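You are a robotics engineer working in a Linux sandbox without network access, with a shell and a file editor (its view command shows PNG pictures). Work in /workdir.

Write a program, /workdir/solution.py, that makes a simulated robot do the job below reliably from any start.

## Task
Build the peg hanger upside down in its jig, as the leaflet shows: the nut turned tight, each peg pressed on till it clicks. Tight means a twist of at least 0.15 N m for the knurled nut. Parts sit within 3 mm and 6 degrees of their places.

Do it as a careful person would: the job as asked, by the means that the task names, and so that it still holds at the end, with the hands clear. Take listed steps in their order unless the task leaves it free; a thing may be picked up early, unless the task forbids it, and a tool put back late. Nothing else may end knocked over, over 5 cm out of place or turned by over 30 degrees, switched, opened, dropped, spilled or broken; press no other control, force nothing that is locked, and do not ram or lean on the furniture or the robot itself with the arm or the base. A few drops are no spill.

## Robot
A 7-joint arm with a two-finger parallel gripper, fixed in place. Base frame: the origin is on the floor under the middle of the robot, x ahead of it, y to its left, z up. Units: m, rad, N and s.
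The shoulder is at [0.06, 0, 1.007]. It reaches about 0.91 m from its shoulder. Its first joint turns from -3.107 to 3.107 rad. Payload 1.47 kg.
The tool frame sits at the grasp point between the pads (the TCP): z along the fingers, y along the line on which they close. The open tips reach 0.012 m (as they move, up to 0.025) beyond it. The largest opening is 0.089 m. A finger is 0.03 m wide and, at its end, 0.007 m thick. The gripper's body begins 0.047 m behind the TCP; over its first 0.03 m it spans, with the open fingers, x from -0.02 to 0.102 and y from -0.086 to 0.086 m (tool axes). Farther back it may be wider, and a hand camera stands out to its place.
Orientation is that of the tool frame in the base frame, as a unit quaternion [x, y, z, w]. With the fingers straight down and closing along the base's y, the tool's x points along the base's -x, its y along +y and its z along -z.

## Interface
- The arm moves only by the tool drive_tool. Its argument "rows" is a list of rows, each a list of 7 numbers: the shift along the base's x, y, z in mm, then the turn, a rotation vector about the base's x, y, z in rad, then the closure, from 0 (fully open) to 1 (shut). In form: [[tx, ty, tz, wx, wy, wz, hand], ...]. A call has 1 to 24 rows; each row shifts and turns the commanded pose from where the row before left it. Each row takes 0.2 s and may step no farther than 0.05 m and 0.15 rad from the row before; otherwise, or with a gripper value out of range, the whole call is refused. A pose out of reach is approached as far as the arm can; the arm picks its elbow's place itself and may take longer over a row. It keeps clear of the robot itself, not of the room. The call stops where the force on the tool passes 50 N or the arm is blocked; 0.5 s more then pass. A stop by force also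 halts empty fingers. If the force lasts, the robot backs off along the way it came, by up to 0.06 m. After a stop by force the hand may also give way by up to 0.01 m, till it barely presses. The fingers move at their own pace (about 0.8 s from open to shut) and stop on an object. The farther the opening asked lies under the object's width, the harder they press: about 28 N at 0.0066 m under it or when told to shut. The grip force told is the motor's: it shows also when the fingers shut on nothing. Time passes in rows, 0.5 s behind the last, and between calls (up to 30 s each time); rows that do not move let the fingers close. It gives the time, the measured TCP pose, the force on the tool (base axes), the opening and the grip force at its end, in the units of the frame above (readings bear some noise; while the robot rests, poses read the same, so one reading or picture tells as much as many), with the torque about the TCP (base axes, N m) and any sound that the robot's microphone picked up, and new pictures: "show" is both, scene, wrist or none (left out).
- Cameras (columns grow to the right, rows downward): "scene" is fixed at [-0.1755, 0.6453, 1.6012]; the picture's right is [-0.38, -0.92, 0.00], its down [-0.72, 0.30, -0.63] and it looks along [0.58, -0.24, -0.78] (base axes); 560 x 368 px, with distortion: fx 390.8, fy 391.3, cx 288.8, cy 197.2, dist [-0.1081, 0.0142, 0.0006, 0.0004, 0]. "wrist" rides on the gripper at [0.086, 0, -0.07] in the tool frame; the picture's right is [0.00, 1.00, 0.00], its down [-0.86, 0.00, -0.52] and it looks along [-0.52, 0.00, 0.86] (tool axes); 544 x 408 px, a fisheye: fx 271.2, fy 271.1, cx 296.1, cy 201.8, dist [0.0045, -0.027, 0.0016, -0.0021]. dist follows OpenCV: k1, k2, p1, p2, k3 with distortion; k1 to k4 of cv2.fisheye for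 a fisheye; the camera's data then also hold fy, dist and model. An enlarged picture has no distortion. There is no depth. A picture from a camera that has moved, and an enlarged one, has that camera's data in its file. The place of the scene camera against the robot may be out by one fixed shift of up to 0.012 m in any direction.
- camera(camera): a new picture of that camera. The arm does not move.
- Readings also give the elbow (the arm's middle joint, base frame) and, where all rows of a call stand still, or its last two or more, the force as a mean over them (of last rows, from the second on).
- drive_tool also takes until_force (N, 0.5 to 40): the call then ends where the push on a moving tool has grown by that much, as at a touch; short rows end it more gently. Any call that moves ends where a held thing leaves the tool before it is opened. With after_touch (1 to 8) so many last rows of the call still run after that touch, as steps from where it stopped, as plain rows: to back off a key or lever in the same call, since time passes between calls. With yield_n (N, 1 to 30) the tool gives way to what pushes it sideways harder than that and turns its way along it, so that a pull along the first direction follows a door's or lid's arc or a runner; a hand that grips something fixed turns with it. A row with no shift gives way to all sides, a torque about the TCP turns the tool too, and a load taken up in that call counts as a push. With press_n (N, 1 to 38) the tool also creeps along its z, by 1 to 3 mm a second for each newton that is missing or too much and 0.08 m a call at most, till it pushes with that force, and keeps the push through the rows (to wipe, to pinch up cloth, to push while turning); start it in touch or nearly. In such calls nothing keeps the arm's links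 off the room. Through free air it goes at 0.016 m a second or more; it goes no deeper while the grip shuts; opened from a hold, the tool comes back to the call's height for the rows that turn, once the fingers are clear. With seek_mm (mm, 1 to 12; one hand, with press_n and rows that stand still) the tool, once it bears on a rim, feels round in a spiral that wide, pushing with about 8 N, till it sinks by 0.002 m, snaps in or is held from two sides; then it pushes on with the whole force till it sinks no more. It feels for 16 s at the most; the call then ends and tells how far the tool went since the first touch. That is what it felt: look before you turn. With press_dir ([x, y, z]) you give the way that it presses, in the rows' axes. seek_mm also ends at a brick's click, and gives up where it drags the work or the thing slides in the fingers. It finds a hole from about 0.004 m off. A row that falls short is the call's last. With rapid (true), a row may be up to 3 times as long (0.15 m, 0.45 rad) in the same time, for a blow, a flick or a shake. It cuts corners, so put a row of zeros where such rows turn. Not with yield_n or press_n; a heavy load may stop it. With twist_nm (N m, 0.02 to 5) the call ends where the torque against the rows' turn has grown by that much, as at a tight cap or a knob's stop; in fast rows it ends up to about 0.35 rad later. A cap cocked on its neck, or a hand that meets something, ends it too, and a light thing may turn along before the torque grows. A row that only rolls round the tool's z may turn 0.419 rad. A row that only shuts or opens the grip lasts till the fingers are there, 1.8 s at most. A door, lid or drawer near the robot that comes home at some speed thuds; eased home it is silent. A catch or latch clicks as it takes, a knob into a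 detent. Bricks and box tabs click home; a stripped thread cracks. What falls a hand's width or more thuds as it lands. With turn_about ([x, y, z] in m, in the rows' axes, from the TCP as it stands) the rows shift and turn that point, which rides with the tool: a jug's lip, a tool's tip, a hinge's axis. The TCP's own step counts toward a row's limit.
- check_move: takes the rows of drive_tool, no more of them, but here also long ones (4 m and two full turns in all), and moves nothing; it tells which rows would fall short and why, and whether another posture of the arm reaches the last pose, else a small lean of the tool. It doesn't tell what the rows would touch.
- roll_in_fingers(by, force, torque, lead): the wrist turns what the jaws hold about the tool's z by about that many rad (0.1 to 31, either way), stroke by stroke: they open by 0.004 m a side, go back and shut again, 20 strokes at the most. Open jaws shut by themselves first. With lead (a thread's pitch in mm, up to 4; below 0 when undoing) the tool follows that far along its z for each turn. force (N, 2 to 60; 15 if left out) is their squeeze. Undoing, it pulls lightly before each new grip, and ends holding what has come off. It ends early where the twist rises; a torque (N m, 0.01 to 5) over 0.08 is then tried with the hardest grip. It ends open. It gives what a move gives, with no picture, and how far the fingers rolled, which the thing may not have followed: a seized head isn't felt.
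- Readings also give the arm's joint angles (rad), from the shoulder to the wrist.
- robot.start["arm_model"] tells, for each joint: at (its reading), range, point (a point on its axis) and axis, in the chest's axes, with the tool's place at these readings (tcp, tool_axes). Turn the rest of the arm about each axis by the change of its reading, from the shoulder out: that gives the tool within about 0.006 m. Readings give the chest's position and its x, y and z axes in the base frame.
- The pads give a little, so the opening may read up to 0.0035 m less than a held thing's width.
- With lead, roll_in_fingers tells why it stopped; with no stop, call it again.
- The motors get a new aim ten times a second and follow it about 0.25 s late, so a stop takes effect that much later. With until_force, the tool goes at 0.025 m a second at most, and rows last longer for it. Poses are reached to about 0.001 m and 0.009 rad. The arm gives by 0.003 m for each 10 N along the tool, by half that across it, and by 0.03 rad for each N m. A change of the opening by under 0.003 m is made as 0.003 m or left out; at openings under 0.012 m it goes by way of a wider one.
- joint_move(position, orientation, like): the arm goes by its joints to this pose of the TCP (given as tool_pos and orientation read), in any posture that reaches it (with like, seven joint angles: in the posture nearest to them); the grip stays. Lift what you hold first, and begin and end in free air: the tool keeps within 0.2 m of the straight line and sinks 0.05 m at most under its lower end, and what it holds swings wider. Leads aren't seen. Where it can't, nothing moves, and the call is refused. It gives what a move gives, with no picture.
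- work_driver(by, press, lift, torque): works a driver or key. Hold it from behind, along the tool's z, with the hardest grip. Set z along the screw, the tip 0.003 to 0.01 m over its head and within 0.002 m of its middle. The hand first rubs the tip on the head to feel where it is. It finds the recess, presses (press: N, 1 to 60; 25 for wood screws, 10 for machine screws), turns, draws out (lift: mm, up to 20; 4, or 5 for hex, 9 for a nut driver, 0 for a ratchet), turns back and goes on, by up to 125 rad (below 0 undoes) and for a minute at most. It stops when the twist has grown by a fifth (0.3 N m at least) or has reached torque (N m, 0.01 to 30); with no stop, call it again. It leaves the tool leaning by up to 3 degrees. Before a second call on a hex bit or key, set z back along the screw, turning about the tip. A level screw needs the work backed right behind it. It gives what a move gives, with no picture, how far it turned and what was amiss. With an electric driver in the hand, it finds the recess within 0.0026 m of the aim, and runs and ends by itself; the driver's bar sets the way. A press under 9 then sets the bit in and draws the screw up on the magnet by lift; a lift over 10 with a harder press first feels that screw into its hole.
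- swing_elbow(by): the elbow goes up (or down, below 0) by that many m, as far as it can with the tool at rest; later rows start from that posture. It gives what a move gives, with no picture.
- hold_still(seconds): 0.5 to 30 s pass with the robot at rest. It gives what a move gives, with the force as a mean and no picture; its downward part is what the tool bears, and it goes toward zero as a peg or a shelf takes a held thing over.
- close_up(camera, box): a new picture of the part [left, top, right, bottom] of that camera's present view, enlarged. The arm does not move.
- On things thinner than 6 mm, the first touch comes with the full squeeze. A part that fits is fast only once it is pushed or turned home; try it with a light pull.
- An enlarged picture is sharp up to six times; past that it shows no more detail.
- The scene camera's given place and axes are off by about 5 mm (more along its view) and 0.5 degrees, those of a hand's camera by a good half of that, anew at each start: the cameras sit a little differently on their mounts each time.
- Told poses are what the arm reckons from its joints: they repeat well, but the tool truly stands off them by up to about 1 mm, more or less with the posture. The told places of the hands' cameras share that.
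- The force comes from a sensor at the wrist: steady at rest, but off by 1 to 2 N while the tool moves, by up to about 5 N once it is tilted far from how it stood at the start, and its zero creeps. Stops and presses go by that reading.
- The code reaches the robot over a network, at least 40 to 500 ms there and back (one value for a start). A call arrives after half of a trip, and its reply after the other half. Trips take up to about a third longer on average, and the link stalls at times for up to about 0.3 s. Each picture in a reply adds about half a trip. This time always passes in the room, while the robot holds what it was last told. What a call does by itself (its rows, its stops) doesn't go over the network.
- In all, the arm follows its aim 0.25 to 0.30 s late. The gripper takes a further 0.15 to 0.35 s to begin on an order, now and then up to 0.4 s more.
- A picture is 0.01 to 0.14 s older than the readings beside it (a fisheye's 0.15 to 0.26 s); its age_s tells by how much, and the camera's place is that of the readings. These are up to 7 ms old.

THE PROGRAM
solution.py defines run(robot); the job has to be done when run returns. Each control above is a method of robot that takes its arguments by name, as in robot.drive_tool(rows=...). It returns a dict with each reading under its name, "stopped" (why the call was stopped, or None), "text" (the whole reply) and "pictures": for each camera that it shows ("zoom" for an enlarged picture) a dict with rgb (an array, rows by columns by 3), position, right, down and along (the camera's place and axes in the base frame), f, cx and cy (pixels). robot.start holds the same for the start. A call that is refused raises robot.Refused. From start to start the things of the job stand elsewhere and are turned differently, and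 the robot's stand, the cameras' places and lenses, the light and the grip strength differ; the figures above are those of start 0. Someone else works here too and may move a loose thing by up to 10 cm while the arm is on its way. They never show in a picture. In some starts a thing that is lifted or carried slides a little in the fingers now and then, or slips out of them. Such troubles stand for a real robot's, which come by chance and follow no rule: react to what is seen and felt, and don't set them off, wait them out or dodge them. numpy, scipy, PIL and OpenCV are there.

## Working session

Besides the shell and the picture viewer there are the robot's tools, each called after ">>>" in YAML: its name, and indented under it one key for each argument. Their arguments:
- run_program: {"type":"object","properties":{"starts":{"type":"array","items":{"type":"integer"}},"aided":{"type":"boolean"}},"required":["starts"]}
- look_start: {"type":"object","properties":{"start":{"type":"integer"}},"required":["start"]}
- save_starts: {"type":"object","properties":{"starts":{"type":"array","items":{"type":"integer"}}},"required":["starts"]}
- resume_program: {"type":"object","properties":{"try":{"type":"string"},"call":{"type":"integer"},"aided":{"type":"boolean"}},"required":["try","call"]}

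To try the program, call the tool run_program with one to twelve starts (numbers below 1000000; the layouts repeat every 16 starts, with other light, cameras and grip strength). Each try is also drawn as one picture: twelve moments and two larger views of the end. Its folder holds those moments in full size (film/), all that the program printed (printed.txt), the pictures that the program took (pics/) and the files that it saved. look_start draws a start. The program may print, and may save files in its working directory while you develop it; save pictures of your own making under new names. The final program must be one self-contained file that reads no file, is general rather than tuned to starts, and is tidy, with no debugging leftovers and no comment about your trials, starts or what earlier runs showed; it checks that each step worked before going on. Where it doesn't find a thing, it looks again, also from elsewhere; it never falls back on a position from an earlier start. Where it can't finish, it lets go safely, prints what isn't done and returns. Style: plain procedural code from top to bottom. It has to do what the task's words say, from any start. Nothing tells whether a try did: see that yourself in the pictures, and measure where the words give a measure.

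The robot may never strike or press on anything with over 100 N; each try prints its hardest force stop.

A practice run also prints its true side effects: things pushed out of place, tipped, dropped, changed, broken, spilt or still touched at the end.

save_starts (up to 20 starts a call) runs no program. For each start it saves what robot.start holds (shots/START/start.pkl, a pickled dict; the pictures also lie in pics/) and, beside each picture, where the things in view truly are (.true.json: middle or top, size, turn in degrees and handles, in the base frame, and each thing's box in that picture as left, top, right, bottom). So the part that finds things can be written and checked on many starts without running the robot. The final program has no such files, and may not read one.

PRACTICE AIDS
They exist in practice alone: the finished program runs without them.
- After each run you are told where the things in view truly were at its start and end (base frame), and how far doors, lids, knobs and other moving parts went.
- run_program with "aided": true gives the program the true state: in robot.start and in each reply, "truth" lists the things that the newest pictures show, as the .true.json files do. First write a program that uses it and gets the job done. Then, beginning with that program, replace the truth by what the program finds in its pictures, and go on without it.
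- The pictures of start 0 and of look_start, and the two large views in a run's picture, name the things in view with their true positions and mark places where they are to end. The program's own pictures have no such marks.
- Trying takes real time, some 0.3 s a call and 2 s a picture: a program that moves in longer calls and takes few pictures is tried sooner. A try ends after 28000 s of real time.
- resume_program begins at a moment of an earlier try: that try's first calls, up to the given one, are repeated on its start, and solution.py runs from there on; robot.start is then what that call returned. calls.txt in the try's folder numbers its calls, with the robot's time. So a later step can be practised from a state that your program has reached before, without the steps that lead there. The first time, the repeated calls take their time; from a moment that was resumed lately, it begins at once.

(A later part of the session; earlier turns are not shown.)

```bash
cd /workdir; cat dev/p4_job.py
```

```text
# ---------------------------------------------------------------- finding the jig and the parts

def flange_in(view, guess):
    """Where the hook's flange lies, by the place and size of its white spot."""
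    mask = (colour_mask(view, 'grey') > 0.5).astype(np.uint8)
    _, labels, stats, centres = cv2.connectedComponentsWithStats(mask)
    for T in sorted(candidates(view, 'hook', patch(guess[:3, 3], 130)), key=lambda T: norm((T - guess)[:3, 3])):
        u, v = pixels(view, T[:3, 3]).astype(int)
        spot = labels[np.clip(v, 0, len(labels) - 1), np.clip(u, 0, len(labels[0]) - 1)]
        ray = np.r_[(centres[spot] - view.centre) / view.f, 1]
        depth = 20.5 * view.f * np.sqrt(np.pi * abs(view.camera[2, :3] @ ray) / stats[spot, cv2.CC_STAT_AREA])
        place = apply(view.camera, depth * ray)
        if spot and abs(place[2] - guess[2, 3]) < 90:
            return level(place, yaw_of(guess))
    raise Setback('the hook is not to be seen')


def solve_mount(sightings):
    """The hook's pose and the wrist camera's true seat that best explain all sightings of the hook."""
    def unpack(x):
        return S.hook @ level(x[:3], x[3] / 100), pose(LENS + x[4:7], x[7:] / 100) @ pose(-LENS)

    def misfit(x):
        hook, mount = unpack(x)
        parts = [w * (apply(inv(view.tool @ mount @ view.told) @ hook, points) * planes).sum(1)
                 for view, points, planes, w in sightings]
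        return np.concatenate(parts + [x[4:7] / 30, x[7:] / 5])

    S.hook, S.mount = unpack(least_squares(misfit, np.zeros(10), loss='soft_l1', f_scale=0.3).x)


def find_jig():
    """Find the hook in its jig, and calibrate the wrist camera on it from several sides."""
    S.mount = np.eye(4)
    start = S.robot.camera(camera='scene') if S.tries else S.robot.start
    guess = raised(board_in_scene(start['pictures']['scene']), FLANGE_HEIGHT)
    out = bearing(guess[:3, 3])
    S.skyline = guess[2, 3] + 120
    travel(hand_pose(guess[:3, 3] + (0, 0, 230) - 50 * along(out), out + wrap(0.8 * S.tries, 3)), FULL_OPENING)
    S.hook = flange_in(photograph(guess[:3, 3], 150), guess)
    dbg('first hook', S.hook[:3, 3])  #DBG
    note(S.robot.swing_elbow(by=0.3))
    model, sightings = S.kit['hook'], []
    for twist, pitch, back, height in ((-0.6, 0, 60, 130), (-2.2, 0, 0, 100), (-0.8, 0.35, 0, 95),
                                       (0.6, -0.35, 30, 100), (2.0, 0, 40, 95)):
        heading = out + twist
        place = S.hook[:3, 3] + (0, 0, height) - back * along(heading)
        move(hand_pose(place, heading, pitch * along(heading + np.pi / 2)))
        view = photograph(apply(S.hook, (0, 0, 15)), 48)
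        T = S.hook
        if not sightings:
            spots = candidates(view, 'hook', patch(T[:3, 3], 30))
            T = level(spots[0][:3, 3], yaw_of(T)) if spots else T
        T, _ = snap(view, model, T, (), (8, 8, 0 if sightings else 8, 0, 0, 0), T)
        T, share = fit(view, 'hook', T, (5, 5, 10, 0.01, 0.01, 0.05), search=(2, 2, 3, 0, 0, 0))
        if share > 0.5:
            points, way = outline(view, model, T, ())
            planes, _, clear = match_edges(view, T, points, way, 0.6)
            sightings.append((view, points, planes, np.sqrt(clear * 30 / len(points))))
            solve_mount(sightings)
        elif not sightings:
            break
        dbg('hook', share, S.hook[:3, 3], np.degrees(yaw_of(S.hook)), 'mount', apply(S.mount, LENS) - LENS, Rotation.from_matrix(S.mount[:3, :3]).as_rotvec() * 100)  #DBG
    if len(sightings) < 4:
        raise Setback('the hook could not be measured')
    S.built = [('hook', S.hook), ('ring', S.hook)]
    S.skyline = S.hook[2, 3] + STEM_TOP + 8
    S.board = raised(S.hook, -FLANGE_HEIGHT)
    if S.board[:3, 1] @ along(out) < 0:
        S.board = S.board @ level((0, 0, 0), np.pi)         # y points to the leaflet


def survey(place, twist=0.0, wanted=None):
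    """Look down on the board round a place and bring the list of loose parts there up to date."""
    centre = np.r_[place[:2], S.board[2, 3]]
    out = bearing(centre)
    heading = out + wrap(yaw_of(S.board) + twist - out, np.pi)
    move(overhead(S.aim))
    travel(pulled_in(hand_pose(centre + (0, 0, 240) - 25 * along(heading), heading)), FULL_OPENING)
    if abs(S.swivel) > 0.6:
        note(S.robot.swing_elbow(by=0.3))
    view = photograph(centre, 185)
    found = [(kind, T) for kind in PARTS for T in detect(view, kind, centre, 170)]
    seen = [middle_of(*part) for part in found]
    S.loose = found + [part for part in S.loose
                       if not is_near(middle_of(*part), [centre], 130) and not is_near(middle_of(*part), seen, 15)]
    dbg('survey', [(f, *np.round(middle_of(f, T)[:2]).tolist(), round(np.degrees(yaw_of(T)))) for f, T in found])  #DBG
    S.doubt = None
    sure = [kind for kind, T in S.built + S.loose if not is_near(middle_of(kind, T), S.misses, 15)]
    if wanted and sure.count(wanted) < PARTS[wanted]:
        find_stray(view, wanted, centre)


def find_stray(view, kind, centre):
    """Look from three sides at what may be a fallen part in a picture, and list the part if it is one."""
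    for spot in sorted(stray_spots(view, kind), key=lambda spot: norm(spot - centre)):
        tries, views = is_near(spot, S.misses, 25), []
        if tries > 2:
            continue
        for heading in bearing(spot) + 0.4 * tries + np.array([-2.1, -0.2, 1.7]) * (-1 if S.roll > 0 else 1):
            travel(overhead(hand_pose(spot + (0, 0, 110) + 15 * along(heading), heading)))
            views.append(photograph(spot, 100 if kind == 'arm' else 70))
        T, share = stray_pose(views, kind, spot)
        dbg('   STRAY', kind, spot.round().tolist(), share, None if T is None else (apply(inv(S.board), middle_of(kind, T)), T[2, :3]))  #DBG
        if share > 0.6:
            S.loose.append((kind, T))
            return
        S.misses.append(spot)


def survey_board():
    for end in sorted(apply(S.board, [(-260, 0, 0), (260, 0, 0)]), key=lambda end: norm(end - S.tool[:3, 3])):
        survey(end)
    S.dowels = [T[:3, 3] for kind, T in S.loose if kind == 'peg']


def find_loose(kind):
    """The pose of the loose part of a kind that is best taken next. Search if none is known."""
    def known():
        return [T for other, T in S.loose if other == kind]

    def misses(T):
        return is_near(middle_of(kind, T), S.misses, 15)

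    def effort(T):
        chosen, _, room = plan_grip(kind, T)
        body = apply(inv(S.hook) @ T, S.kit[kind].on)
        on_jig = ((norm(body[:, :2], axis=1) < RING_RADII[1]) & (body[:, 2] > 0)).any()
        if SHORT and tilt_of(T) > 0.1 and room > -8: on_jig = True  #DBG
        return (1000 * misses(T) + 1500 * (not chosen.usual) - 3000 * on_jig + 100 * max(0, 2 - room)
                + norm(middle_of(kind, T) - SHOULDER))

    if S.doubt is not None:
        survey(S.doubt, wanted=kind)
    spots = [(260, 0), (-260, 0), (0, 0), (-420, -40), (-330, 150), (330, 150), (420, -40)]
    for twist, patience in ((0.0, 2), (1.2, 4)):
        for u, v in spots:
            if not any(misses(T) < patience for T in known()):
                survey(apply(S.board, (u, v, 0)), twist, kind)
    if not known():
        raise GiveUp(f'no loose {kind} is to be found')
    return min(known(), key=effort)


# ---------------------------------------------------------------- picking up and putting down

def obstacles(but=None):
    """Points on the things that the hand must keep off."""
    leaflet = [(u, LEAFLET_FOOT + 0.5 * z, z)
               for u in np.linspace(-0.5, 0.5, 24) * LEAFLET_WIDTH for z in range(0, 240, 20)]
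    things = S.built + [(kind, T) for kind, T in S.loose if T is not but]
    return np.vstack([apply(S.board, leaflet)] + [circle(2.5, 8, 6) + at for at in S.dowels]
                     + [apply(T, S.kit[kind].points[::12]) for kind, T in things])


def clearance(hand, opening, points):
    """How near the hand comes to any of the points on its way down to a pose."""
    x, y, z = apply(inv(hand), points).T
    y, edge = np.abs(y), opening / 2
    boxes = ((-15, 15, edge - 8, edge + 7, TIP), (-15, 15, 0, edge + 14, TIP - 11), (-20, 20, 0, edge + 28, TIP - 34),
             (-20, 20, 0, edge + 42, -40), (-20, 102, 0, 54, -47), (-52, 102, 0, 60, -75))
    return np.min([np.maximum.reduce([x0 - x, x - x1, y0 - y, y - y1, z - z1]) for x0, x1, y0, y1, z1 in boxes])


def ground_gap(hand, opening):
    """How high the fingertips' lowest corner is over the ground."""
    corners = apply(hand, list(product((-15, 15), (-opening / 2 - 7, opening / 2 + 7), [TIP])))
    return (corners[:, 2] - ground(corners)).min()


def roll_for(hand):
    return wrap(hand_angles(hand)[0] - bearing(hand[:3, 3]))


def twist_cost(hand):
    """How far the last joint has to turn for a hand pose, and how near its ends that takes it."""
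    return abs(roll_for(hand) - S.roll) + 0.7 * abs(roll_for(hand))


def plan_grip(kind, T):
    """The grip to take a part with, the hand's pose and its room: clear of the neighbours, in reach, upright."""
    points, lowest, options = obstacles(T), apply(T, S.kit[kind].points)[:, 2].min(), []
    for order, option in enumerate(grips_on(kind)):
        tips = T @ option.tips
        place, axis = tips[:3, 3], along(bearing(tips[:3, 3]) - np.pi / 2)
        if kind != 'arm':
            axis = tips[:3, 1] * np.sign(axis @ tips[:3, 1])
        for lean in np.arange(0, 0.75, 0.03):
            hand = pose(place + (0, 0, 15 * np.sin(lean)), lean * axis) @ pose(-place) @ tips @ pose((0, 0, -TIP))
            if within_reach(hand):
                break
        sunk = max(0, 1 - ground_gap(hand, option.opening))
        hand = raised(hand, sunk)
        room, slant = clearance(hand, option.opening, points), slant_of(hand)
        cost = twist_cost(hand) + 20 * slant + 1000 * (slant > 0.95) + max(0, 8 - room) + 8 * max(0, -room) + 2 * sunk
        if not option.usual:                                # held high, it touches down before the fingers do
            cost += 40 + 0.2 * order - 2 * min(tips[2, 3] - lowest, 10)
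        options.append((cost, option, hand, room))
    return min(options, key=lambda option: option[0])[1:]


def grasp(kind, T, chosen=None):
    """Come down on a part from just above it and close the fingers on it."""
    chosen, hand = plan_grip(kind, T)[:2] if chosen is None else (chosen, T @ chosen.tips @ pose((0, 0, -TIP)))
    dbg('   grip', kind, 'room', clearance(hand, chosen.opening, obstacles(T)), 'lean', norm(hand_angles(hand)[1]), chosen.usual, chosen.width, chosen.tips[:3, 3])  #DBG
    if clearance(hand, chosen.opening, obstacles(T)) < -10:
        raise Setback(f'there is no room to grip the {kind}')
    depth = TIP + 6 - apply(inv(hand) @ T, S.kit[kind].points)[:, 2].min()
    while depth < 100 and clearance(hand @ pose((0, 0, -depth)), chosen.opening, obstacles(T)) < 1:
        depth += 10
    above = max(depth + 12, 0.8 * (S.aim - hand)[2, 3])
    S.closure = 1 - chosen.opening / FULL_OPENING
    move(hand @ pose((0, 0, -above)), hand @ pose((0, 0, -depth)))
    if feel((hand - S.aim)[:3, 3], 5, 4.5):
        short = norm((S.tool - hand)[:3, 3])
        move(raised(S.aim, 1.5))
        if short > 7:
            raise Setback(f'the fingers met something on the way to the {kind}')
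    set_opening(0)
    dbg('   gripped', S.opening, S.reply['grasp_force'], S.force)  #DBG
    if SHORT and not chosen.usual: dbg_trouble()  #DBG
    if not chosen.width - 5 < S.opening < chosen.width + 3:
        set_opening(chosen.opening)
        raise Setback(f'the fingers did not close on the {kind}')
    held = inv(S.tool) @ T
    pinch = held @ chosen.tips
    squared = pose(pinch[:3, 3] * (1, 0, 1), (np.arctan2(pinch[1, 2], pinch[2, 2]), 0, 0))      # by the pads
    S.kind, S.grip, S.held = kind, chosen, squared @ pose(-pinch[:3, 3]) @ held


def take(kind, old):
    """Look at a loose part from close by, and take it."""
    middle, (chosen, hand, _) = middle_of(kind, old), plan_grip(kind, old)
    S.loose = [part for part in S.loose if part[1] is not old]
    S.misses.append(middle)
    S.doubt = middle
    look = pulled_in(hand @ pose((-35, 0, -48)))
    while clearance(look, chosen.opening, obstacles()) < 5 and look[2, 3] < overhead(look)[2, 3]:
        look = raised(look, 20)
    travel(look, chosen.opening)
    view = photograph(middle, {'nut': 32, 'peg': 40, 'arm': 62}.get(kind, 54))
    near = things_near(middle, 75)
    if tilt_of(old) < 0.04:
        T, share = standing_fit(view, kind, old, near)
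        share *= shows_colour(view, kind, T) > 0.4
    else:
        T, share = fit(view, kind, old, (2, 2, 0.5, 0.02, 0.02, 0.05), near, (3, 3, 0, 0, 0, 0.08), level(middle))
    dbg('   close look', kind, share, shows_colour(view, kind, T), change(old, T))  #DBG
    if share < 0.62:
        raise Setback(f'the {kind} is not where it was')
    grasp(kind, T)
    S.misses.pop()
    S.doubt = None


def strain(hand):
    """How hard a hand pose is on the arm: its wrist turned far or nearly straight, or stretched out."""
    x, y, z = (along(bearing(apply(hand, (0, 0, -WRIST)))) - (0, 0, 1)) @ hand[:3, :3] / np.sqrt(2)    # the forearm
    roll = roll_for(hand) + wrap(np.arctan2(y, x) - roll_for(hand))
    far = stretch(hand @ pose((0, 0, -60)))
    return (2 * twist_cost(hand) + (20 + 200 * slant_of(hand)) * max(0, abs(roll) - 2.2)
            + 900 * max(0, z - 0.72) + 0.3 * max(0, far - 550) + 20 * slant_of(hand) * max(0, far - 625))


def resting_pose(lean=0.9):
    """How to let go of the held part on level ground: as near to upright as the hand may lean."""
    rest = min(rests_of(S.kind), key=lambda rest: max(slant_of(rest @ inv(S.held)), lean))
    return raised(rest, -apply(rest, S.kit[S.kind].points)[:, 2].min())


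def free_place(rest, next_tips):
    """The pose on the board that best suits the held part, the hand, and the hand that takes the part again.
    Gives its merit too."""
    frame = [(u, v) for u in np.linspace(-1, 1, 40) for v in (-1, 1)]
    frame = np.vstack([frame, np.fliplr(frame)]) * (np.array(BOARD_SIZE[:2]) / 2 + 40)
    beyond = [apply(S.board, np.c_[frame, np.full(len(frame), z)]) for z in (0, 40, 80)]    # things may stand there
    points = np.vstack([obstacles(), *beyond, *S.misses])
    rim = apply(rest, S.kit[S.kind].points[::len(S.kit[S.kind].points) // 24])
    centred, options = pose(-middle_of(S.kind, rest) * (1, 1, 0)), []
    for u, v, yaw in product(np.outer((-1, 1), (210, 240, 270, 300)).flat, range(-100, 101, 25), range(24)):
        spot = S.board @ level((u, v, 0), yaw * np.pi / 12) @ centred
        hands = spot @ rest @ inv(S.held), spot @ next_tips @ pose((0, 0, -TIP))
        room = min(norm(apply(spot, rim)[:, None, :2] - points[:, :2], axis=2).min() - 10,
                   *(clearance(hand, S.grip.opening, points) for hand in hands), 30)
        options.append((spot @ rest, room - 12 * max(0, 10 - room) - sum(map(strain, hands))))
    return surest(options)


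def put_aside(next_tips=None):
    """Set the held part down on a free spot of the board, upright if there is room to lean the hand for that.
    Gives its pose there."""
    next_tips = grips_on(S.kind)[0].tips if next_tips is None else next_tips
    (T, merit), (level_T, level_merit) = (free_place(resting_pose(lean), next_tips) for lean in (0.9, 0.1))
    dbg('   places', merit, level_merit)  #DBG
    if level_merit > merit + 110:
        T = level_T
    S.misses.append(middle_of(S.kind, T))
    travel(raised(T @ inv(S.held), 30))
    feel((0, 0, -45), 3, 2)
    dbg('   put aside', S.kind, apply(inv(S.board), middle_of(S.kind, T)), change(T, S.tool @ S.held), 'tilt', tilt_of(T), 'gap', ground_gap(S.tool, S.opening), 'roll', roll_for(S.tool), S.reply['joint angles'], S.force)  #DBG
    if SHORT: dbg_trouble()  #DBG
    S.doubt = S.misses.pop()
    let_go(48, 6, 4)
    if SHORT: dbg_trouble()  #DBG
    return T


def retake_aslant():
    """Lay the held peg flat and take it again aslant, so that leaning the other way will stand it up."""
    tips = hand_pose((44, 0, 2.3), np.pi, (0, 0.96, 0)) @ pose((15, 0, 0))
    aslant = grip(inv(resting_pose()) @ tips, S.grip.width)
    T = put_aside(tips)
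    S.misses.append(middle_of('peg', T))
    travel(T @ aslant.tips @ pose((0, 0, -TIP - 60)), aslant.opening)
    dbg('   slant', S.reply['joint angles'])  #DBG
    grasp('peg', T, aslant)
    S.misses.pop()


def pick(kind):
    """Have a part of a kind in the fingers, upright and by its usual grip."""
    for _ in range(5):
        if S.held is None:
            take(kind, find_loose(kind))
        if S.grip.usual and (kind != 'peg' or S.held[2, 2] < -0.92):
            return
        if kind == 'peg' and tilt_of(resting_pose()) > 1:
            retake_aslant()
        put_aside()
    raise Setback(f'the {kind} does not stay upright')


def measure_hold(view):
    """Measure how the part lies in the fingers: it may have sagged, swung, or slid in some other way."""
    def slid(sag, swing):
        start = pads @ pose(turn=(0, swing, 0)) @ pose((0, 0, sag)) @ inv(pads) @ guess
        return fit(view, S.kind, start, (5, 0.5, 5, 0.01, 0.1, 0.05), (), (8, 0, 10, 0, 0.2, 0), pads)

    guess, pads = view.tool @ S.held, view.tool @ pose((0, 0, TIP - 8))
    T, share = surest(fit(view, S.kind, guess, (0.5, 0.5, 3, 0.01, 0.03, 0.02), (), search, pads)
                      for search in (None, (0, 0, 10, 0, 0, 0)))
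    starts = product((0, 14, 28), (0, -0.35, 0.35)) if share < 0.72 else [(0, 0)]
    slid_T, slid_share = surest(slid(*start) for start in starts)
    dbg('   hold', share, change(pads, T @ inv(guess) @ pads), 'slid', slid_share, change(pads, slid_T @ inv(guess) @ pads), 'opening', S.opening)  #DBG
    if slid_share > share + 0.05:
        T, share = slid_T, slid_share
    if share < 0.66:
        raise Setback(f'the {S.kind} cannot be made out in the fingers')
    slip = offset(inv(pads) @ T @ inv(guess) @ pads)
    S.held = inv(view.tool) @ squared_up(view, S.kind, T)
    if norm(slip[:3]) > 12 or norm(slip[3:]) > 0.25:
        S.grip = grip(S.grip.tips, S.grip.width)
        raise Setback(f'the {S.kind} has slid too far in the fingers')


def change(a, b):  #DBG
    return offset(inv(a) @ b) * (1, 1, 1, 57.3, 57.3, 57.3)  #DBG


def hand_for(seat):
    """The hand pose that puts the held part at a seat, or at one that is alike and suits the arm better."""
    hands = [seat @ level((0, 0, 0), yaw) @ inv(S.held) for yaw in np.arange(0, 6.2, S.kit[S.kind].period)]
    return min(hands, key=lambda hand: twist_cost(hand) - 10 * within_reach(hand @ pose((-35, 0, -25))))


def gap_to(seat):
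    return (S.tool @ S.held - seat)[2, 3]


def built(*kinds):
    return [(S.kit[kind], T) for kind, T in S.built if kind in kinds]


def in_hand():
    return [(S.kit[S.kind], S.tool @ S.held)]


def set_down(seat, lead_in, force):
    """Lower the held part onto its seat, which it begins to meet `lead_in` mm above."""
    line_up(raised(hand_for(seat), lead_in + 2.5))
    feel((0, 0, -gap_to(seat) - 4), force, 1.5)
    dbg('   set_down gap', gap_to(seat), 'lateral', (S.tool @ S.held - seat)[:2, 3], 'force', S.force, S.reply['stopped'])  #DBG
    if gap_to(seat) > 4:
        seek(8)
        feel((0, 0, -max(gap_to(seat), 0) - 4), force, 1.5)
        dbg('   after seek gap', gap_to(seat), 'lateral', (S.tool @ S.held - seat)[:2, 3], 'force', S.force, S.reply['stopped'])  #DBG
    if gap_to(seat) > 4:
        move(raised(S.aim, lead_in + 8 - gap_to(seat)), step=5)
        raise Setback(f'the {S.kind} did not go down')


def look_at(kind, seat):
    """Where a part that was just let go lies, at or near its seat."""
    searches = (None, (3, 3, 0, 0, 0, 0.14), (2, 2, 10, 0, 0.12, 0), (1, 1, 10, 0, 0, 0.2))
    for _ in range(3):
        view = photograph(apply(seat, S.kit[kind].middle * (0.7, 1, 1)), 55)
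        T, share = surest(fit(view, kind, seat, (2, 2, 4, 0.05, 0.08, 0.1), built('hub', 'arm'), search, seat)
                          for search in searches)
        dbg('   placed', kind, share, change(seat, T))  #DBG
        if share > 0.6:
            return T
        move(pulled_in(raised(S.aim @ pose((-25, 0, 0)), 20)))
    S.doubt = seat[:3, 3]
    raise Setback(f'the {kind} is not to be seen at its place')


def leave(seat, lead_in):
    """Let go of the part and see that it sits at its seat. If it does not, take it up again."""
    kind = S.kind
    let_go(32)
    T = look_at(kind, seat)
    ends = apply(T, S.kit[kind].on) - apply(seat, S.kit[kind].on)
    if np.abs(ends[:, 2]).max() > 3.5 or norm((T - seat)[:2, 3]) > 3.5:
        grasp(kind, T)
        move(raised(S.aim, lead_in + 8), step=5)
        raise Setback(f'the {kind} did not sit right')
    S.built.append((kind, T))
    return T


# ---------------------------------------------------------------- the steps of the leaflet

def fit_hub():
    pick('hub')
    travel(raised(hand_for(S.hook), STEM_TOP + 14))
    measure_hold(photograph(apply(S.tool @ S.held, (0, 0, 10)), 50))
    set_down(S.hook, STEM_TOP, 7)
    T = leave(S.hook, STEM_TOP)
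    S.hub = level((*T[:2, 3], S.hook[2, 3]), yaw_of(T))


def arm_seat(slot):
    """Slots are counted round the hub from the one that points most nearly at the robot."""
    first = round(wrap(bearing(S.hook[:3, 3]) + np.pi - yaw_of(S.hook)) / (np.pi / 4))
    return S.hub @ level((0, 0, HUB_FLOOR), (first + slot) * np.pi / 4) @ level((PIN_RADIUS, 0, 0), ARM_SWEEP)


def fit_arm(slot):
    pick('arm')
    travel(raised(hand_for(arm_seat(slot)), 25 + 3 * S.tries))
    view = photograph(apply(arm_seat(slot), (-10, 0, 15)), 50)
    measure_hold(view)
    hub, share = fit(view, 'hub', S.hub, (1, 1, 0.5, 0.002, 0.002, 0.05), built('arm') + in_hand(),
                     (2 + S.tries, 2 + S.tries, 0, 0, 0, 0.12))
    dbg('   hub', share, change(S.hub, hub))  #DBG
    if share < 0.6:
        raise Setback('the slot cannot be made out')
    S.hub = level((*hub[:2, 3], S.hook[2, 3]), yaw_of(hub))
    set_down(arm_seat(slot), 12, 5)
    T = leave(arm_seat(slot), 12)
    S.arms[slot] = level((*T[:2, 3], S.hook[2, 3] + HUB_FLOOR), yaw_of(T))


def fit_disc():
    pick('disc')
    seat = raised(S.hub, HUB_FLOOR + ARM_HEIGHT)
    travel(raised(hand_for(seat), 42))
    measure_hold(photograph(apply(S.tool @ S.held, (0, 0, 5)), 50))
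    set_down(seat, 17, 7)
    S.disc = leave(seat, 17)


def start_nut():
    """Set the nut on the stem's tip. Gives the seat that it is to be turned down to."""
    pick('nut')
    travel(raised(hand_for(S.hub), STEM_TOP + 14 + 3 * S.tries))
    view = photograph(apply(S.hub, (0, 0, STEM_TOP - 5)), 50)
    measure_hold(view)
    disc, share = fit(view, 'disc', S.disc, (1, 1, 0.3, 0.002, 0.002, 0.001), in_hand(), (2, 2, 0, 0, 0, 0))
    dbg('   disc', share, change(S.disc, disc), change(S.hook, disc))  #DBG
    tip = level((*(disc if share > 0.6 else S.hook)[:2, 3], S.hook[2, 3] + STEM_TOP))
    line_up(raised(hand_for(tip), 2.5))
    touched = feel((0, 0, -10), 5, 1)
    dbg('   nut touch', change(tip, S.tool @ S.held), S.force, touched)  #DBG
    if not touched:
        raise Setback('the nut did not meet the stem')
    return raised(tip, NUT_SEAT - STEM_TOP)


def turn_nut(way):
    """Turn the nut on (1) or off (-1) until the turning stops. Gives the reason."""
    for _ in range(4):
        stopped = note(S.robot.roll_in_fingers(by=31 * way, force=20, torque=NUT_TORQUE if way > 0 else 0.5,
                                               lead=THREAD_PITCH * way))
        S.aim, S.closure = S.tool, 1 - S.grip.opening / FULL_OPENING
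        dbg('   rolled', S.reply['text'].split('chest axes')[1][50:], S.tool[:3, 3], S.roll)  #DBG
        if stopped:
            break
    return str(stopped)


def fit_nut():
    seat = start_nut()
    for _ in range(3):
        S.held = None
        tight = 'torque asked' in turn_nut(1)
        move(raised(S.aim, 35), step=15)
        T = look_at('nut', seat)
        if tight and (T - seat)[2, 3] < 4:
            S.built.append(('nut', T))
            return
        grasp('nut', T)
        if tight:                                           # it binds before it is down
            held, S.held = S.held, None
            turn_nut(-1)
            S.held, S.closure = held, 1.0
            feel((0, 0, 18), 10, 2)
            raise Setback('the nut went on askew')
    S.held = None
    set_opening(S.grip.opening)
    raise GiveUp('the nut does not get tight')


def peg_seat(slot):
    return level(apply(S.arms[slot], (ARM_LENGTH, 0, ARM_HEIGHT)), yaw_of(S.arms[slot]) - ARM_SWEEP)


def press_on(seat, limit):
    """Press the held peg onto its stud step by step, giving way to side forces. Gives whether it is fast."""
    S.clicked, unloaded = False, S.force
    down = -2.5 * (BEND * along(bearing(seat[:3, 3])) + (0, 0, 1))
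    feel((0, 0, -gap_to(seat) + 3), 3, 1.2)
    for _ in range(22):
        push = S.force - unloaded
        dbg('   press', change(seat, S.tool @ S.held)[:3], push, (S.aim - S.tool)[:3, 3], S.clicked, S.reply['torque'])  #DBG
        if push[2] > (6 if S.clicked else limit) or gap_to(seat) < -4:
            break
        nudge(down + 0.35 * push * (1, 1, 0))
    nudge((S.tool - S.aim)[:3, 3])
    dbg('   unloaded', change(seat, S.tool @ S.held)[:3], S.force - unloaded, (S.aim - S.tool)[:3, 3], S.clicked)  #DBG
    return S.clicked or (gap_to(seat) < 2.5 and feel((0, 0, 5), 4, 0.5))


def fit_peg(slot):
    pick('peg')
    travel(raised(hand_for(peg_seat(slot)), 30) @ pose((-24 - 5 * S.tries, 0, 0)))
    view = photograph(apply(S.tool @ S.held, (0, 0, 18)), 55)
    measure_hold(view)
    arm, share = fit(view, 'arm', S.arms[slot], (1, 1, 0.7, 0.002, 0.002, 0.05), built('peg', 'disc') + in_hand(),
                     (3 + 2 * S.tries, 3 + 2 * S.tries, 0, 0, 0, 0.14), S.hub)
    dbg('   stud', share, change(S.arms[slot] @ pose((ARM_LENGTH, 0, 0)), arm @ pose((ARM_LENGTH, 0, 0))))  #DBG
    if share < 0.7:
        raise Setback('the stud cannot be made out')
    S.arms[slot] = level(arm[:3, 3], yaw_of(arm))
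    seat = peg_seat(slot)
    line_up(raised(hand_for(seat), 12))
    if not press_on(seat, 40 if S.tries else 34):
        move(raised(S.aim, 16), step=4)
        raise Setback('the peg did not click')
    S.built.append(('peg', seat))
    S.skyline = seat[2, 3] + 72
    let_go(48)
    T, share = fit(photograph(apply(seat, (0, 0, 30)), 45), 'peg', seat, (1, 1, 3, 0.03, 0.03, 0.1), search=(2, 2, 6, 0, 0, 0))  #DBG
    dbg('   peg', share, change(seat, T))  #DBG


def attempt(name, step, *args):
    """Do a step. After a setback try again, now and then with a fresh grip."""
    count = len(S.built)
    for tries in range(9):
        S.tries = tries
        dbg('==', name, S.tries)  #DBG
        try:
            if S.stuck > 1:
                untangle()
            if tries in (3, 6) and S.held is not None:
                put_aside()
            step(*args)
            S.stuck = 0
            return
        except (Setback, S.robot.Refused) as setback:
            print(f'{name}: {setback}')
            dbg('!!', name, setback)  #DBG
            dbg_trouble()  #DBG
        if len(S.built) > count:                            # the part was in place by then
            return
    raise GiveUp(f'{name} went wrong again and again')


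def stand_clear():
    """Put down what is still held and lift the hand off the work."""
    try:
        if S.held is not None:
            put_aside()
        move(pulled_in(raised(S.aim, 60)))
    except (Setback, S.robot.Refused) as setback:
        print(f'standing clear: {setback}')


def run(robot):
    S.robot, S.kit = robot, make_kit()
    S.loose, S.built = [], []                               # each part as its kind and its pose
    S.misses = []                                           # places where taking a part went wrong
    S.dowels, S.arms = [], {}
    S.held = None                                           # the held part's pose in the tool's frame
    S.doubt = None                                          # a place where things may not be as listed
    S.stuck = 0                                             # moves that fell short in this step
    S.closure, S.clicked = 0.0, False
    if RESUME: robot.start['pictures'] = robot.camera(camera='wrist')['pictures']  #DBG
    note(robot.start)
    S.aim = S.tool
    S.lens = inv(S.tool) @ camera_pose(robot.start['pictures']['wrist'])
    steps = [('finding the jig', find_jig), ('finding the parts', survey_board), ('hub', fit_hub)]
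    steps += [(f'arm {slot + 1}', fit_arm, slot) for slot in range(8)]
    steps += [('clamp disc', fit_disc), ('nut', fit_nut)]
    steps += [(f'peg {slot + 1}', fit_peg, slot) for slot in (4, 3, 5, 2, 6, 1, 7, 0)]        # the farthest first
    if SHORT: steps = dbg_steps(steps)  #DBG
    if RESUME: steps = dbg_resume(steps)  #DBG
    try:
        while steps:
            attempt(*steps[0])
            del steps[0]
        print('The hanger is built.')
    except GiveUp as reason:
        print(f'Stopped, as {reason}. Not done: {", ".join(step[0] for step in steps)}.')
    stand_clear()
```

```bash
cd /workdir; cat dev/lg.sh; cat dev/rv.py; cat dev/build.sh; dev/lg.sh 018_start70 220 | tail -n 150
```

```text
#!/bin/bash
grep -v 'cand \|^time_s\|^tool_pos\|^orientation\|^ft_force\|^mean force\|^torque\|^grip_width\|^grasp_force\|^joint\|^elbow\|^chest\|^stopped in row' /workdir/runs/$1/log.txt | sed 's/stopped in row \([0-9]*\): the force on the tool changed.*/TOUCH/; s/  */ /g' | cut -c1-${2:-200}
"""helpers to reload a run's views offline"""
import sys,glob,pickle,json,time
import numpy as np, cv2
from PIL import Image
def load(run):
    g={}
    exec(open('/workdir/solution.py').read(),g)
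    g['S'].kit=g['make_kit'](); g['DBG'].quiet=True
    return g
def zooms(run): return sorted(glob.glob(f'/workdir/runs/{run}/pics/*_zoom.png'),key=lambda f:int(f.split('/')[-1].split('_')[0]))
def fits(run):
    out=[]
    try:
        with open(f'/workdir/runs/{run}/dbg/fits.pkl','rb') as f:
            while True: out.append(pickle.load(f))
    except (EOFError,FileNotFoundError): pass
    return out
def get_view(g,run,n,state=True):
    m=pickle.load(open(f'/workdir/runs/{run}/dbg/v{n:03d}.pkl','rb'))
    rgb=np.array(Image.open(zooms(run)[n-1]).convert('RGB'))
    C=m['camera']
    v=g['view_of'](dict(rgb=rgb,f=m['f'],cx=m['centre'][0],cy=m['centre'][1],right=C[:3,0],down=C[:3,1],along=C[:3,2],position=C[:3,3]/1000))
    v.tool,v.told=m['tool'],m['told']; v.raw=rgb
    v.fingers=(g['shape'](g['finger_solids'](m['opening']),50),v.tool)
    if state:
        vars(g['S']).update(m['state'])
    return v
def draw(rgb,items,scale=1):
    im=cv2.resize(rgb,None,fx=scale,fy=scale,interpolation=cv2.INTER_CUBIC)
    for uv,ok in items:
        for (u,v),o in zip(uv,ok):
            x,y=int(round((u+.5)*scale-.5)),int(round((v+.5)*scale-.5))
            if 0<=x<im.shape[1] and 0<=y<im.shape[0]: im[y:y+1+(scale>1),x:x+1+(scale>1)]=(0,255,0) if o else (255,0,0)
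    return im
def sheet(ims,cols,out,size=None):
    h=max(i.shape[0] for i in ims); w=max(i.shape[1] for i in ims)
    W=np.zeros((h*((len(ims)+cols-1)//cols),w*cols,3),np.uint8)
    for k,i in enumerate(ims): W[k//cols*h:k//cols*h+i.shape[0],k%cols*w:k%cols*w+i.shape[1]]=i
    if size: W=cv2.resize(W,None,fx=size/w,fy=size/w,interpolation=cv2.INTER_AREA)
    Image.fromarray(W).save(out)
if __name__=='__main__':
    # rv.py run cols mode n1 n2 ...   (mode: f = with fits, p = plain; cN = call number)
    run,cols,mode=sys.argv[1],int(sys.argv[2]),sys.argv[3]
    F=fits(run); Z=zooms(run); ims=[]
    for a in sys.argv[4:]:
        n=int(a) if int(a)>0 else len(Z)+1+int(a)
        rgb=np.array(Image.open(Z[n-1]).convert('RGB'))
        im=draw(rgb,[(f['uv'],f['ok']) for f in F if f['n']==n] if mode[0]=='f' else [],2 if '2' in mode else 1)
        im=np.ascontiguousarray(im)
        cv2.putText(im,f"{n} {Z[n-1].split('/')[-1]} "+' '.join(f"{f['kind']}{f['share']:.2f}" for f in F if f['n']==n)[:60],(3,12),0,.42,(255,255,0))
        ims.append(im)
    sheet(ims,cols,'/workdir/pics/a.png',400 if 's' in mode else None)
#!/bin/bash
# build.sh [final]
cd /workdir
if [ "$1" = final ]; then cat dev/p1_geom.py dev/p2_see.py dev/p3_move.py dev/p4_job.py | grep -v '#DBG' > solution.py
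else cat dev/p1_geom.py dev/p0_dbg.py dev/p2_see.py dev/p3_move.py dev/p4_job.py > solution.py; fi
python3 -m py_compile solution.py && wc -l solution.py
[1012.5|v97] spots []
[1016.8|v98] survey []
[1016.8|v98] spots []
[1022.0|v99] survey []
[1022.0|v99] spots []
[1028.3|v100] survey []
[1028.3|v100] spots []
[1035.2|v101] survey []
[1035.2|v101] spots []
[1039.5|v102] survey []
[1039.5|v102] spots []
[1044.6|v103] close look peg 0.94 0.87 [ -0.18 0.66 0.05 0.05 0.04 177.06]
[1044.6|v103] grip peg room -9.87 lean 0.0 True 12.0 [ 0. 0. 36.]
[1050.7|v103] !! peg 1 the fingers met something on the way to the peg
[1050.7|v103] == peg 1 5
[1055.5|v104] survey [('peg', 381.0, -116.0, 107)]
[1055.5|v104] spots []
[1061.0|v105] survey [('peg', 382.0, -116.0, 110)]
[1061.0|v105] spots []
[1069.5|v106] survey []
[1069.5|v106] spots []
[1074.3|v107] survey []
[1074.3|v107] spots []
[1079.4|v108] survey []
[1079.4|v108] spots []
[1084.5|v109] survey []
[1084.5|v109] spots []
[1093.2|v110] survey []
[1093.2|v110] spots []
[1097.4|v111] survey []
[1097.4|v111] spots []
[1102.5|v112] survey [('peg', 382.0, -116.0, 111)]
[1102.5|v112] spots []
[1109.0|v113] survey []
[1109.0|v113] spots []
[1113.3|v114] survey []
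[1113.3|v114] spots []
[1120.3|v115] survey []
[1120.3|v115] spots []
[1126.7|v116] survey []
[1126.7|v116] spots []
[1133.6|v117] survey []
[1133.6|v117] spots []
[1137.9|v118] survey []
[1137.9|v118] spots []
[1143.4|v119] close look peg 0.98 0.86 [-0.38 0.61 0.03 -0.02 0.03 -3.18]
[1143.4|v119] grip peg room -9.89 lean 0.0 True 12.0 [ 0. 0. 36.]
[1149.7|v119] !! peg 1 the fingers met something on the way to the peg
[1149.7|v119] == peg 1 6
[1153.8|v120] survey [('peg', 381.0, -116.0, 106)]
[1153.8|v120] spots []
[1159.5|v121] survey [('peg', 382.0, -117.0, 112)]
[1159.5|v121] spots []
[1168.1|v122] survey []
[1168.1|v122] spots []
[1173.1|v123] survey []
[1173.1|v123] spots []
[1178.3|v124] survey []
[1178.3|v124] spots []
[1183.5|v125] survey []
[1183.5|v125] spots []
[1192.8|v126] survey []
[1192.8|v126] spots []
[1196.9|v127] survey []
[1196.9|v127] spots []
[1202.3|v128] survey [('peg', 382.0, -116.0, 111)]
[1202.3|v128] spots []
[1208.8|v129] survey []
[1208.8|v129] spots []
[1213.5|v130] survey []
[1213.5|v130] spots []
[1220.3|v131] survey []
[1220.3|v131] spots []
[1226.5|v132] survey []
[1226.5|v132] spots []
[1233.3|v133] survey []
[1233.3|v133] spots []
[1237.6|v134] survey []
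[1237.6|v134] spots []
[1243.0|v135] close look peg 0.97 0.79 [ -0.08 0.93 0.05 0.06 0.02 176.92]
[1243.0|v135] grip peg room -9.88 lean 0.0 True 12.0 [ 0. 0. 36.]
[1249.2|v135] !! peg 1 the fingers met something on the way to the peg
[1249.2|v135] == peg 1 7
[1253.9|v136] survey [('peg', 381.0, -115.0, 106)]
[1253.9|v136] spots []
[1259.2|v137] survey [('peg', 382.0, -117.0, 111)]
[1259.2|v137] spots []
[1267.6|v138] survey []
[1267.6|v138] spots []
[1272.7|v139] survey []
[1272.7|v139] spots []
[1278.0|v140] survey []
[1278.0|v140] spots []
[1283.8|v141] survey []
[1283.8|v141] spots []
[1293.6|v142] survey []
[1293.6|v142] spots []
[1298.0|v143] survey []
[1298.0|v143] spots []
[1303.1|v144] survey [('peg', 382.0, -116.0, 110)]
[1303.1|v144] spots []
[1309.7|v145] survey []
[1309.7|v145] spots []
[1314.3|v146] survey []
[1314.3|v146] spots []
[1321.0|v147] survey []
[1321.0|v147] spots []
[1327.6|v148] survey []
[1327.6|v148] spots []
[1334.4|v149] survey []
[1334.4|v149] spots []
[1338.5|v150] survey []
[1338.5|v150] spots []
[1343.7|v151] close look peg 0.98 0.84 [-0.45 0.99 0.03 -0. 0.03 -2.26]
[1343.7|v151] grip peg room -9.89 lean 0.0 True 12.0 [ 0. 0. 36.]
[1350.1|v151] !! peg 1 the fingers met something on the way to the peg
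[1350.1|v151] == peg 1 8
[1354.9|v152] survey [('peg', 381.0, -116.0, 103)]
[1354.9|v152] spots []
[1360.8|v153] survey [('peg', 382.0, -117.0, 111)]
[1360.8|v153] spots []
[1369.6|v154] survey []
[1369.6|v154] spots []
[1374.5|v155] survey []
[1374.5|v155] spots []
[1381.0|v156] survey []
[1381.0|v156] spots []
[1386.3|v157] survey []
[1386.3|v157] spots []
[1395.4|v158] survey []
[1395.4|v158] spots []
[1399.5|v159] survey []
[1399.5|v159] spots []
[1404.5|v160] survey [('peg', 382.0, -116.0, 111)]
[1404.5|v160] spots []
[1412.5|v161] survey []
[1412.5|v161] spots []
[1416.8|v162] survey []
[1416.8|v162] spots []
[1423.4|v163] survey []
[1423.4|v163] spots []
[1429.4|v164] survey []
[1429.4|v164] spots []
[1436.3|v165] survey []
[1436.3|v165] spots []
[1440.5|v166] survey []
[1440.5|v166] spots []
[1446.0|v167] close look peg 0.97 0.84 [-0.32 0.58 0.03 -0. 0.03 -3.31]
[1446.0|v167] grip peg room -9.9 lean 0.0 True 12.0 [ 0. 0. 36.]
[1452.2|v167] !! peg 1 the fingers met something on the way to the peg
```

```bash
cd /workdir; ls runs | tail -n 40; ls runs/018_start70 | head -30; cat runs/018_start70/printed.txt; cat runs/018_start72/printed.txt; cat runs/018_start65/printed.txt
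```

```text
012_start55
012_start56
012_start57
012_start58
012_start59
012_start60
012_start61
012_start62
012_start63
013_start100
013_start101
013_start102
013_start103
013_start104
013_start105
014_start100
014_start101
014_start102
014_start104
014_start106
014_start107
015_start108
015_start109
015_start110
015_start111
015_start112
016_start110
017_start110
018_start64
018_start65
018_start66
018_start67
018_start68
018_start69
018_start70
018_start71
018_start72
018_start73
018_start74
018_start75
calls.txt
dbg
film
film.png
joints.txt
log.txt
pics
printed.txt
solution.py
hub: the hub slipped out of the fingers
peg 8: the peg slipped out of the fingers
peg 1: the fingers met something on the way to the peg
peg 1: the fingers met something on the way to the peg
peg 1: the fingers met something on the way to the peg
peg 1: the fingers met something on the way to the peg
peg 1: the fingers met something on the way to the peg
peg 1: the fingers met something on the way to the peg
peg 1: the fingers met something on the way to the peg
peg 1: the fingers met something on the way to the peg
peg 1: the fingers met something on the way to the peg
Stopped, as peg 1 went wrong again and again. Not done: peg 1.
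The hanger is built.
hub: the hub is not where it was
hub: the hub has slid too far in the fingers
hub: the arm did not get there (stopped in row 16: the arm was blocked; the commanded pose is now the measured one)
hub: the arm did not get there (stopped in row 18: the arm was blocked; the commanded pose is now the measured one)
hub: the arm did not get there (stopped in row 8: the arm was blocked (hand on something outside); the commanded pose is now the measured one)
hub: the arm did not get there (it fell short)
hub: the arm did not get there (stopped in row 9: the arm was blocked (hand on something outside); the commanded pose is now the measured one)
hub: the arm did not get there (stopped in row 18: the arm was blocked (hand on something outside); the commanded pose is now the measured one)
hub: the arm did not get there (stopped in row 19: the arm was blocked (hand on something outside); the commanded pose is now the measured one)
Stopped, as hub went wrong again and again. Not done: hub, arm 1, arm 2, arm 3, arm 4, arm 5, arm 6, arm 7, arm 8, clamp disc, nut, peg 5, peg 4, peg 6, peg 3, peg 7, peg 2, peg 8, peg 1.
```

```bash
cd /workdir; dev/lg.sh 018_start70 220 | grep -n '== peg 8' ; dev/lg.sh 018_start70 260 | awk '/== peg 8 0/{f=1} f' | head -90; grep -n '50 N\|passed' runs/018_start70/log.txt runs/018_start72/log.txt | cut -c1-300
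```

```text
252:[ 760.7|v61] == peg 8 0
258:[ 777.1|v62] == peg 8 1
[ 760.7|v61] == peg 8 0
[ 766.7|v62] close look peg 1.0 0.88 [ 0.21 0.44 0.02 0.03 0.05 178.25]
[ 766.7|v62] grip peg room 22.28 lean 0.0 True 12.0 [ 0. 0. 36.]
[ 774.4|v62] gripped 12.0 28.2 [0.6 0.1 0.2]
[ 777.1|v62] REPLY ['heard: thud', 'stopped in row 10: the held thing left the tool; the commanded pose is now the measured one'] [0.2, 0.5, -0.1]
[ 777.1|v62] !! peg 8 the peg slipped out of the fingers
[ 777.1|v62] == peg 8 1
[ 780.9|v63] survey [('peg', 381.0, -116.0, 109)]
[ 786.3|v64] close look peg 1.0 0.88 [ 0.59 0.57 0.02 0.03 0.04 178.56]
[ 786.3|v64] grip peg room 28.02 lean 0.0 True 12.0 [ 0. 0. 36.]
[ 793.9|v64] gripped 12.0 27.8 [0.3 0.2 0.5]
[ 798.3|v65] hold 0.96 [ 0.06 -0.19 0.48 0.2 0.27 0.03] slid 0.99 [-1.64 -0.15 1.84 0.22 1.64 -0.08] opening 12.0
[ 798.3|v65] stud 0.84 [ 1.45 -3.48 0.55 -0.01 -0.02 -1.44]
[ 800.5|v65] line_up miss [-0.34 0.04 0. ]
[ 802.9|v65] press [ 0.3 -0.2 7.83] [-0.4 -0.2 1.4] [ 0.24 -0.35 0. ] False [-0.06, 0.08, 0.0]
[ 804.1|v65] press [-0.03 -0.05 6.53] [-0.3 0.6 3.7] [-0.57 -0.34 -1.2 ] False [-0.01, 0.08, 0.01]
[ 805.2|v65] press [ 0.07 -0.16 6.03] [-0.6 -1. 6.7] [-1.24 -0.55 -3.2 ] False [-0.11, 0.07, 0.0]
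[ 806.4|v65] press [ 0.1 -0.29 5.34] [-0.8 -0.6 9.7] [-1.91 -1.22 -5. ] False [-0.1, 0.1, 0.0]
[ 807.6|v65] press [ 0.02 -0.64 4.14] [-0.3 0.5 11.8] [-2.96 -1.65 -6.3 ] False [-0.03, 0.06, 0.0]
[ 808.7|v65] REPLY ['heard: snap'] [3.1, 0.7, 7.0]
[ 808.7|v65] press [0.41 0.74 0.64] [2.9 0.4 6.9] [-2.33 -1.09 -5.3 ] True [-0.01, -0.3, 0.01]
[ 809.9|v65] unloaded [0.31 0.84 0.33] [ 0.8 -0.4 0.9] [-0.6 0. 0.3] True
[ 813.5|v66] peg 0.93 [ 0.5 1.06 0.44 -0.18 0.53 -0.09]
[ 813.5|v66] == peg 1 0
[ 816.6|v67] close look peg 1.0 0.87 [ 0.01 -0.39 0.03 0.05 0.02 178.66]
[ 816.6|v67] grip peg room -9.87 lean 0.0 True 12.0 [ 0. 0. 36.]
[ 822.9|v67] !! peg 1 the fingers met something on the way to the peg
[ 822.9|v67] == peg 1 1
[ 827.0|v68] survey [('peg', 381.0, -116.0, 107)]
[ 827.0|v68] spots []
[ 831.8|v69] close look peg 1.0 0.87 [-0.02 0.19 0.03 -0.01 0.03 0.78]
[ 831.8|v69] grip peg room -9.88 lean 0.0 True 12.0 [ 0. 0. 36.]
[ 838.1|v69] !! peg 1 the fingers met something on the way to the peg
[ 838.1|v69] == peg 1 2
[ 842.3|v70] survey [('peg', 381.0, -116.0, 106)]
[ 842.3|v70] spots []
[ 847.5|v71] survey [('peg', 382.0, -116.0, 111)]
[ 847.5|v71] spots []
[ 856.3|v72] survey []
[ 856.3|v72] spots []
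[ 861.2|v73] survey []
[ 861.2|v73] spots []
[ 866.4|v74] survey []
[ 866.4|v74] spots []
[ 871.5|v75] survey []
[ 871.5|v75] spots []
[ 880.6|v76] survey []
[ 880.6|v76] spots []
[ 884.9|v77] survey []
[ 884.9|v77] spots []
[ 888.4|v78] close look peg 0.99 0.83 [ -0.34 0.41 0.04 0.04 0.05 177.24]
[ 888.4|v78] grip peg room -9.88 lean 0.0 True 12.0 [ 0. 0. 36.]
[ 894.6|v78] !! peg 1 the fingers met something on the way to the peg
[ 894.6|v78] == peg 1 3
[ 899.1|v79] survey [('peg', 381.0, -116.0, 105)]
[ 899.1|v79] spots []
[ 904.7|v80] survey [('peg', 382.0, -116.0, 113)]
[ 904.7|v80] spots []
[ 913.3|v81] survey []
[ 913.3|v81] spots []
[ 918.4|v82] survey []
[ 918.4|v82] spots []
[ 923.5|v83] survey []
[ 923.5|v83] spots []
[ 928.4|v84] survey []
[ 928.4|v84] spots []
[ 937.4|v85] survey []
[ 937.4|v85] spots []
[ 941.7|v86] survey []
[ 941.7|v86] spots []
[ 945.4|v87] close look peg 0.95 0.87 [ -0.09 0.49 0.03 0.05 0.02 175.24]
[ 945.4|v87] grip peg room -9.89 lean 0.0 True 12.0 [ 0. 0. 36.]
[ 951.8|v87] !! peg 1 the fingers met something on the way to the peg
[ 951.8|v87] == peg 1 4
[ 955.9|v88] survey [('peg', 382.0, -116.0, 106)]
[ 955.9|v88] spots []
[ 961.6|v89] survey [('peg', 382.0, -117.0, 111)]
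[ 961.6|v89] spots []
[ 970.3|v90] survey []
[ 970.3|v90] spots []
[ 975.4|v91] survey []
[ 975.4|v91] spots []
[ 980.8|v92] survey []
[ 980.8|v92] spots []
[ 985.6|v93] survey []
[ 985.6|v93] spots []
[ 994.9|v94] survey []
[ 994.9|v94] spots []
[1000.6|v95] survey []
[1000.6|v95] spots []
runs/018_start70/log.txt:259:[ 713.4|v57]   REPLY ['heard: snap', 'stopped in row 1: the force on the tool passed its limit at 50 N (the readings are from after the stop); the commanded pose is now the measured one'] [-0.6, 0.2, 1.4]
runs/018_start70/log.txt:282:[ 754.6|v60]   REPLY ['heard: snap', 'stopped in row 1: the force on the tool passed its limit at 50 N (the readings are from after the stop); the commanded pose is now the measured one'] [-0.7, -0.3, 1.2]
runs/018_start72/log.txt:236:[ 648.0|v52]   REPLY ['heard: snap', 'stopped in row 1: the force on the tool passed its limit at 50 N (the readings are from after the stop); the commanded pose is now the measured one'] [-0.7, -0.2, 1.0]
```

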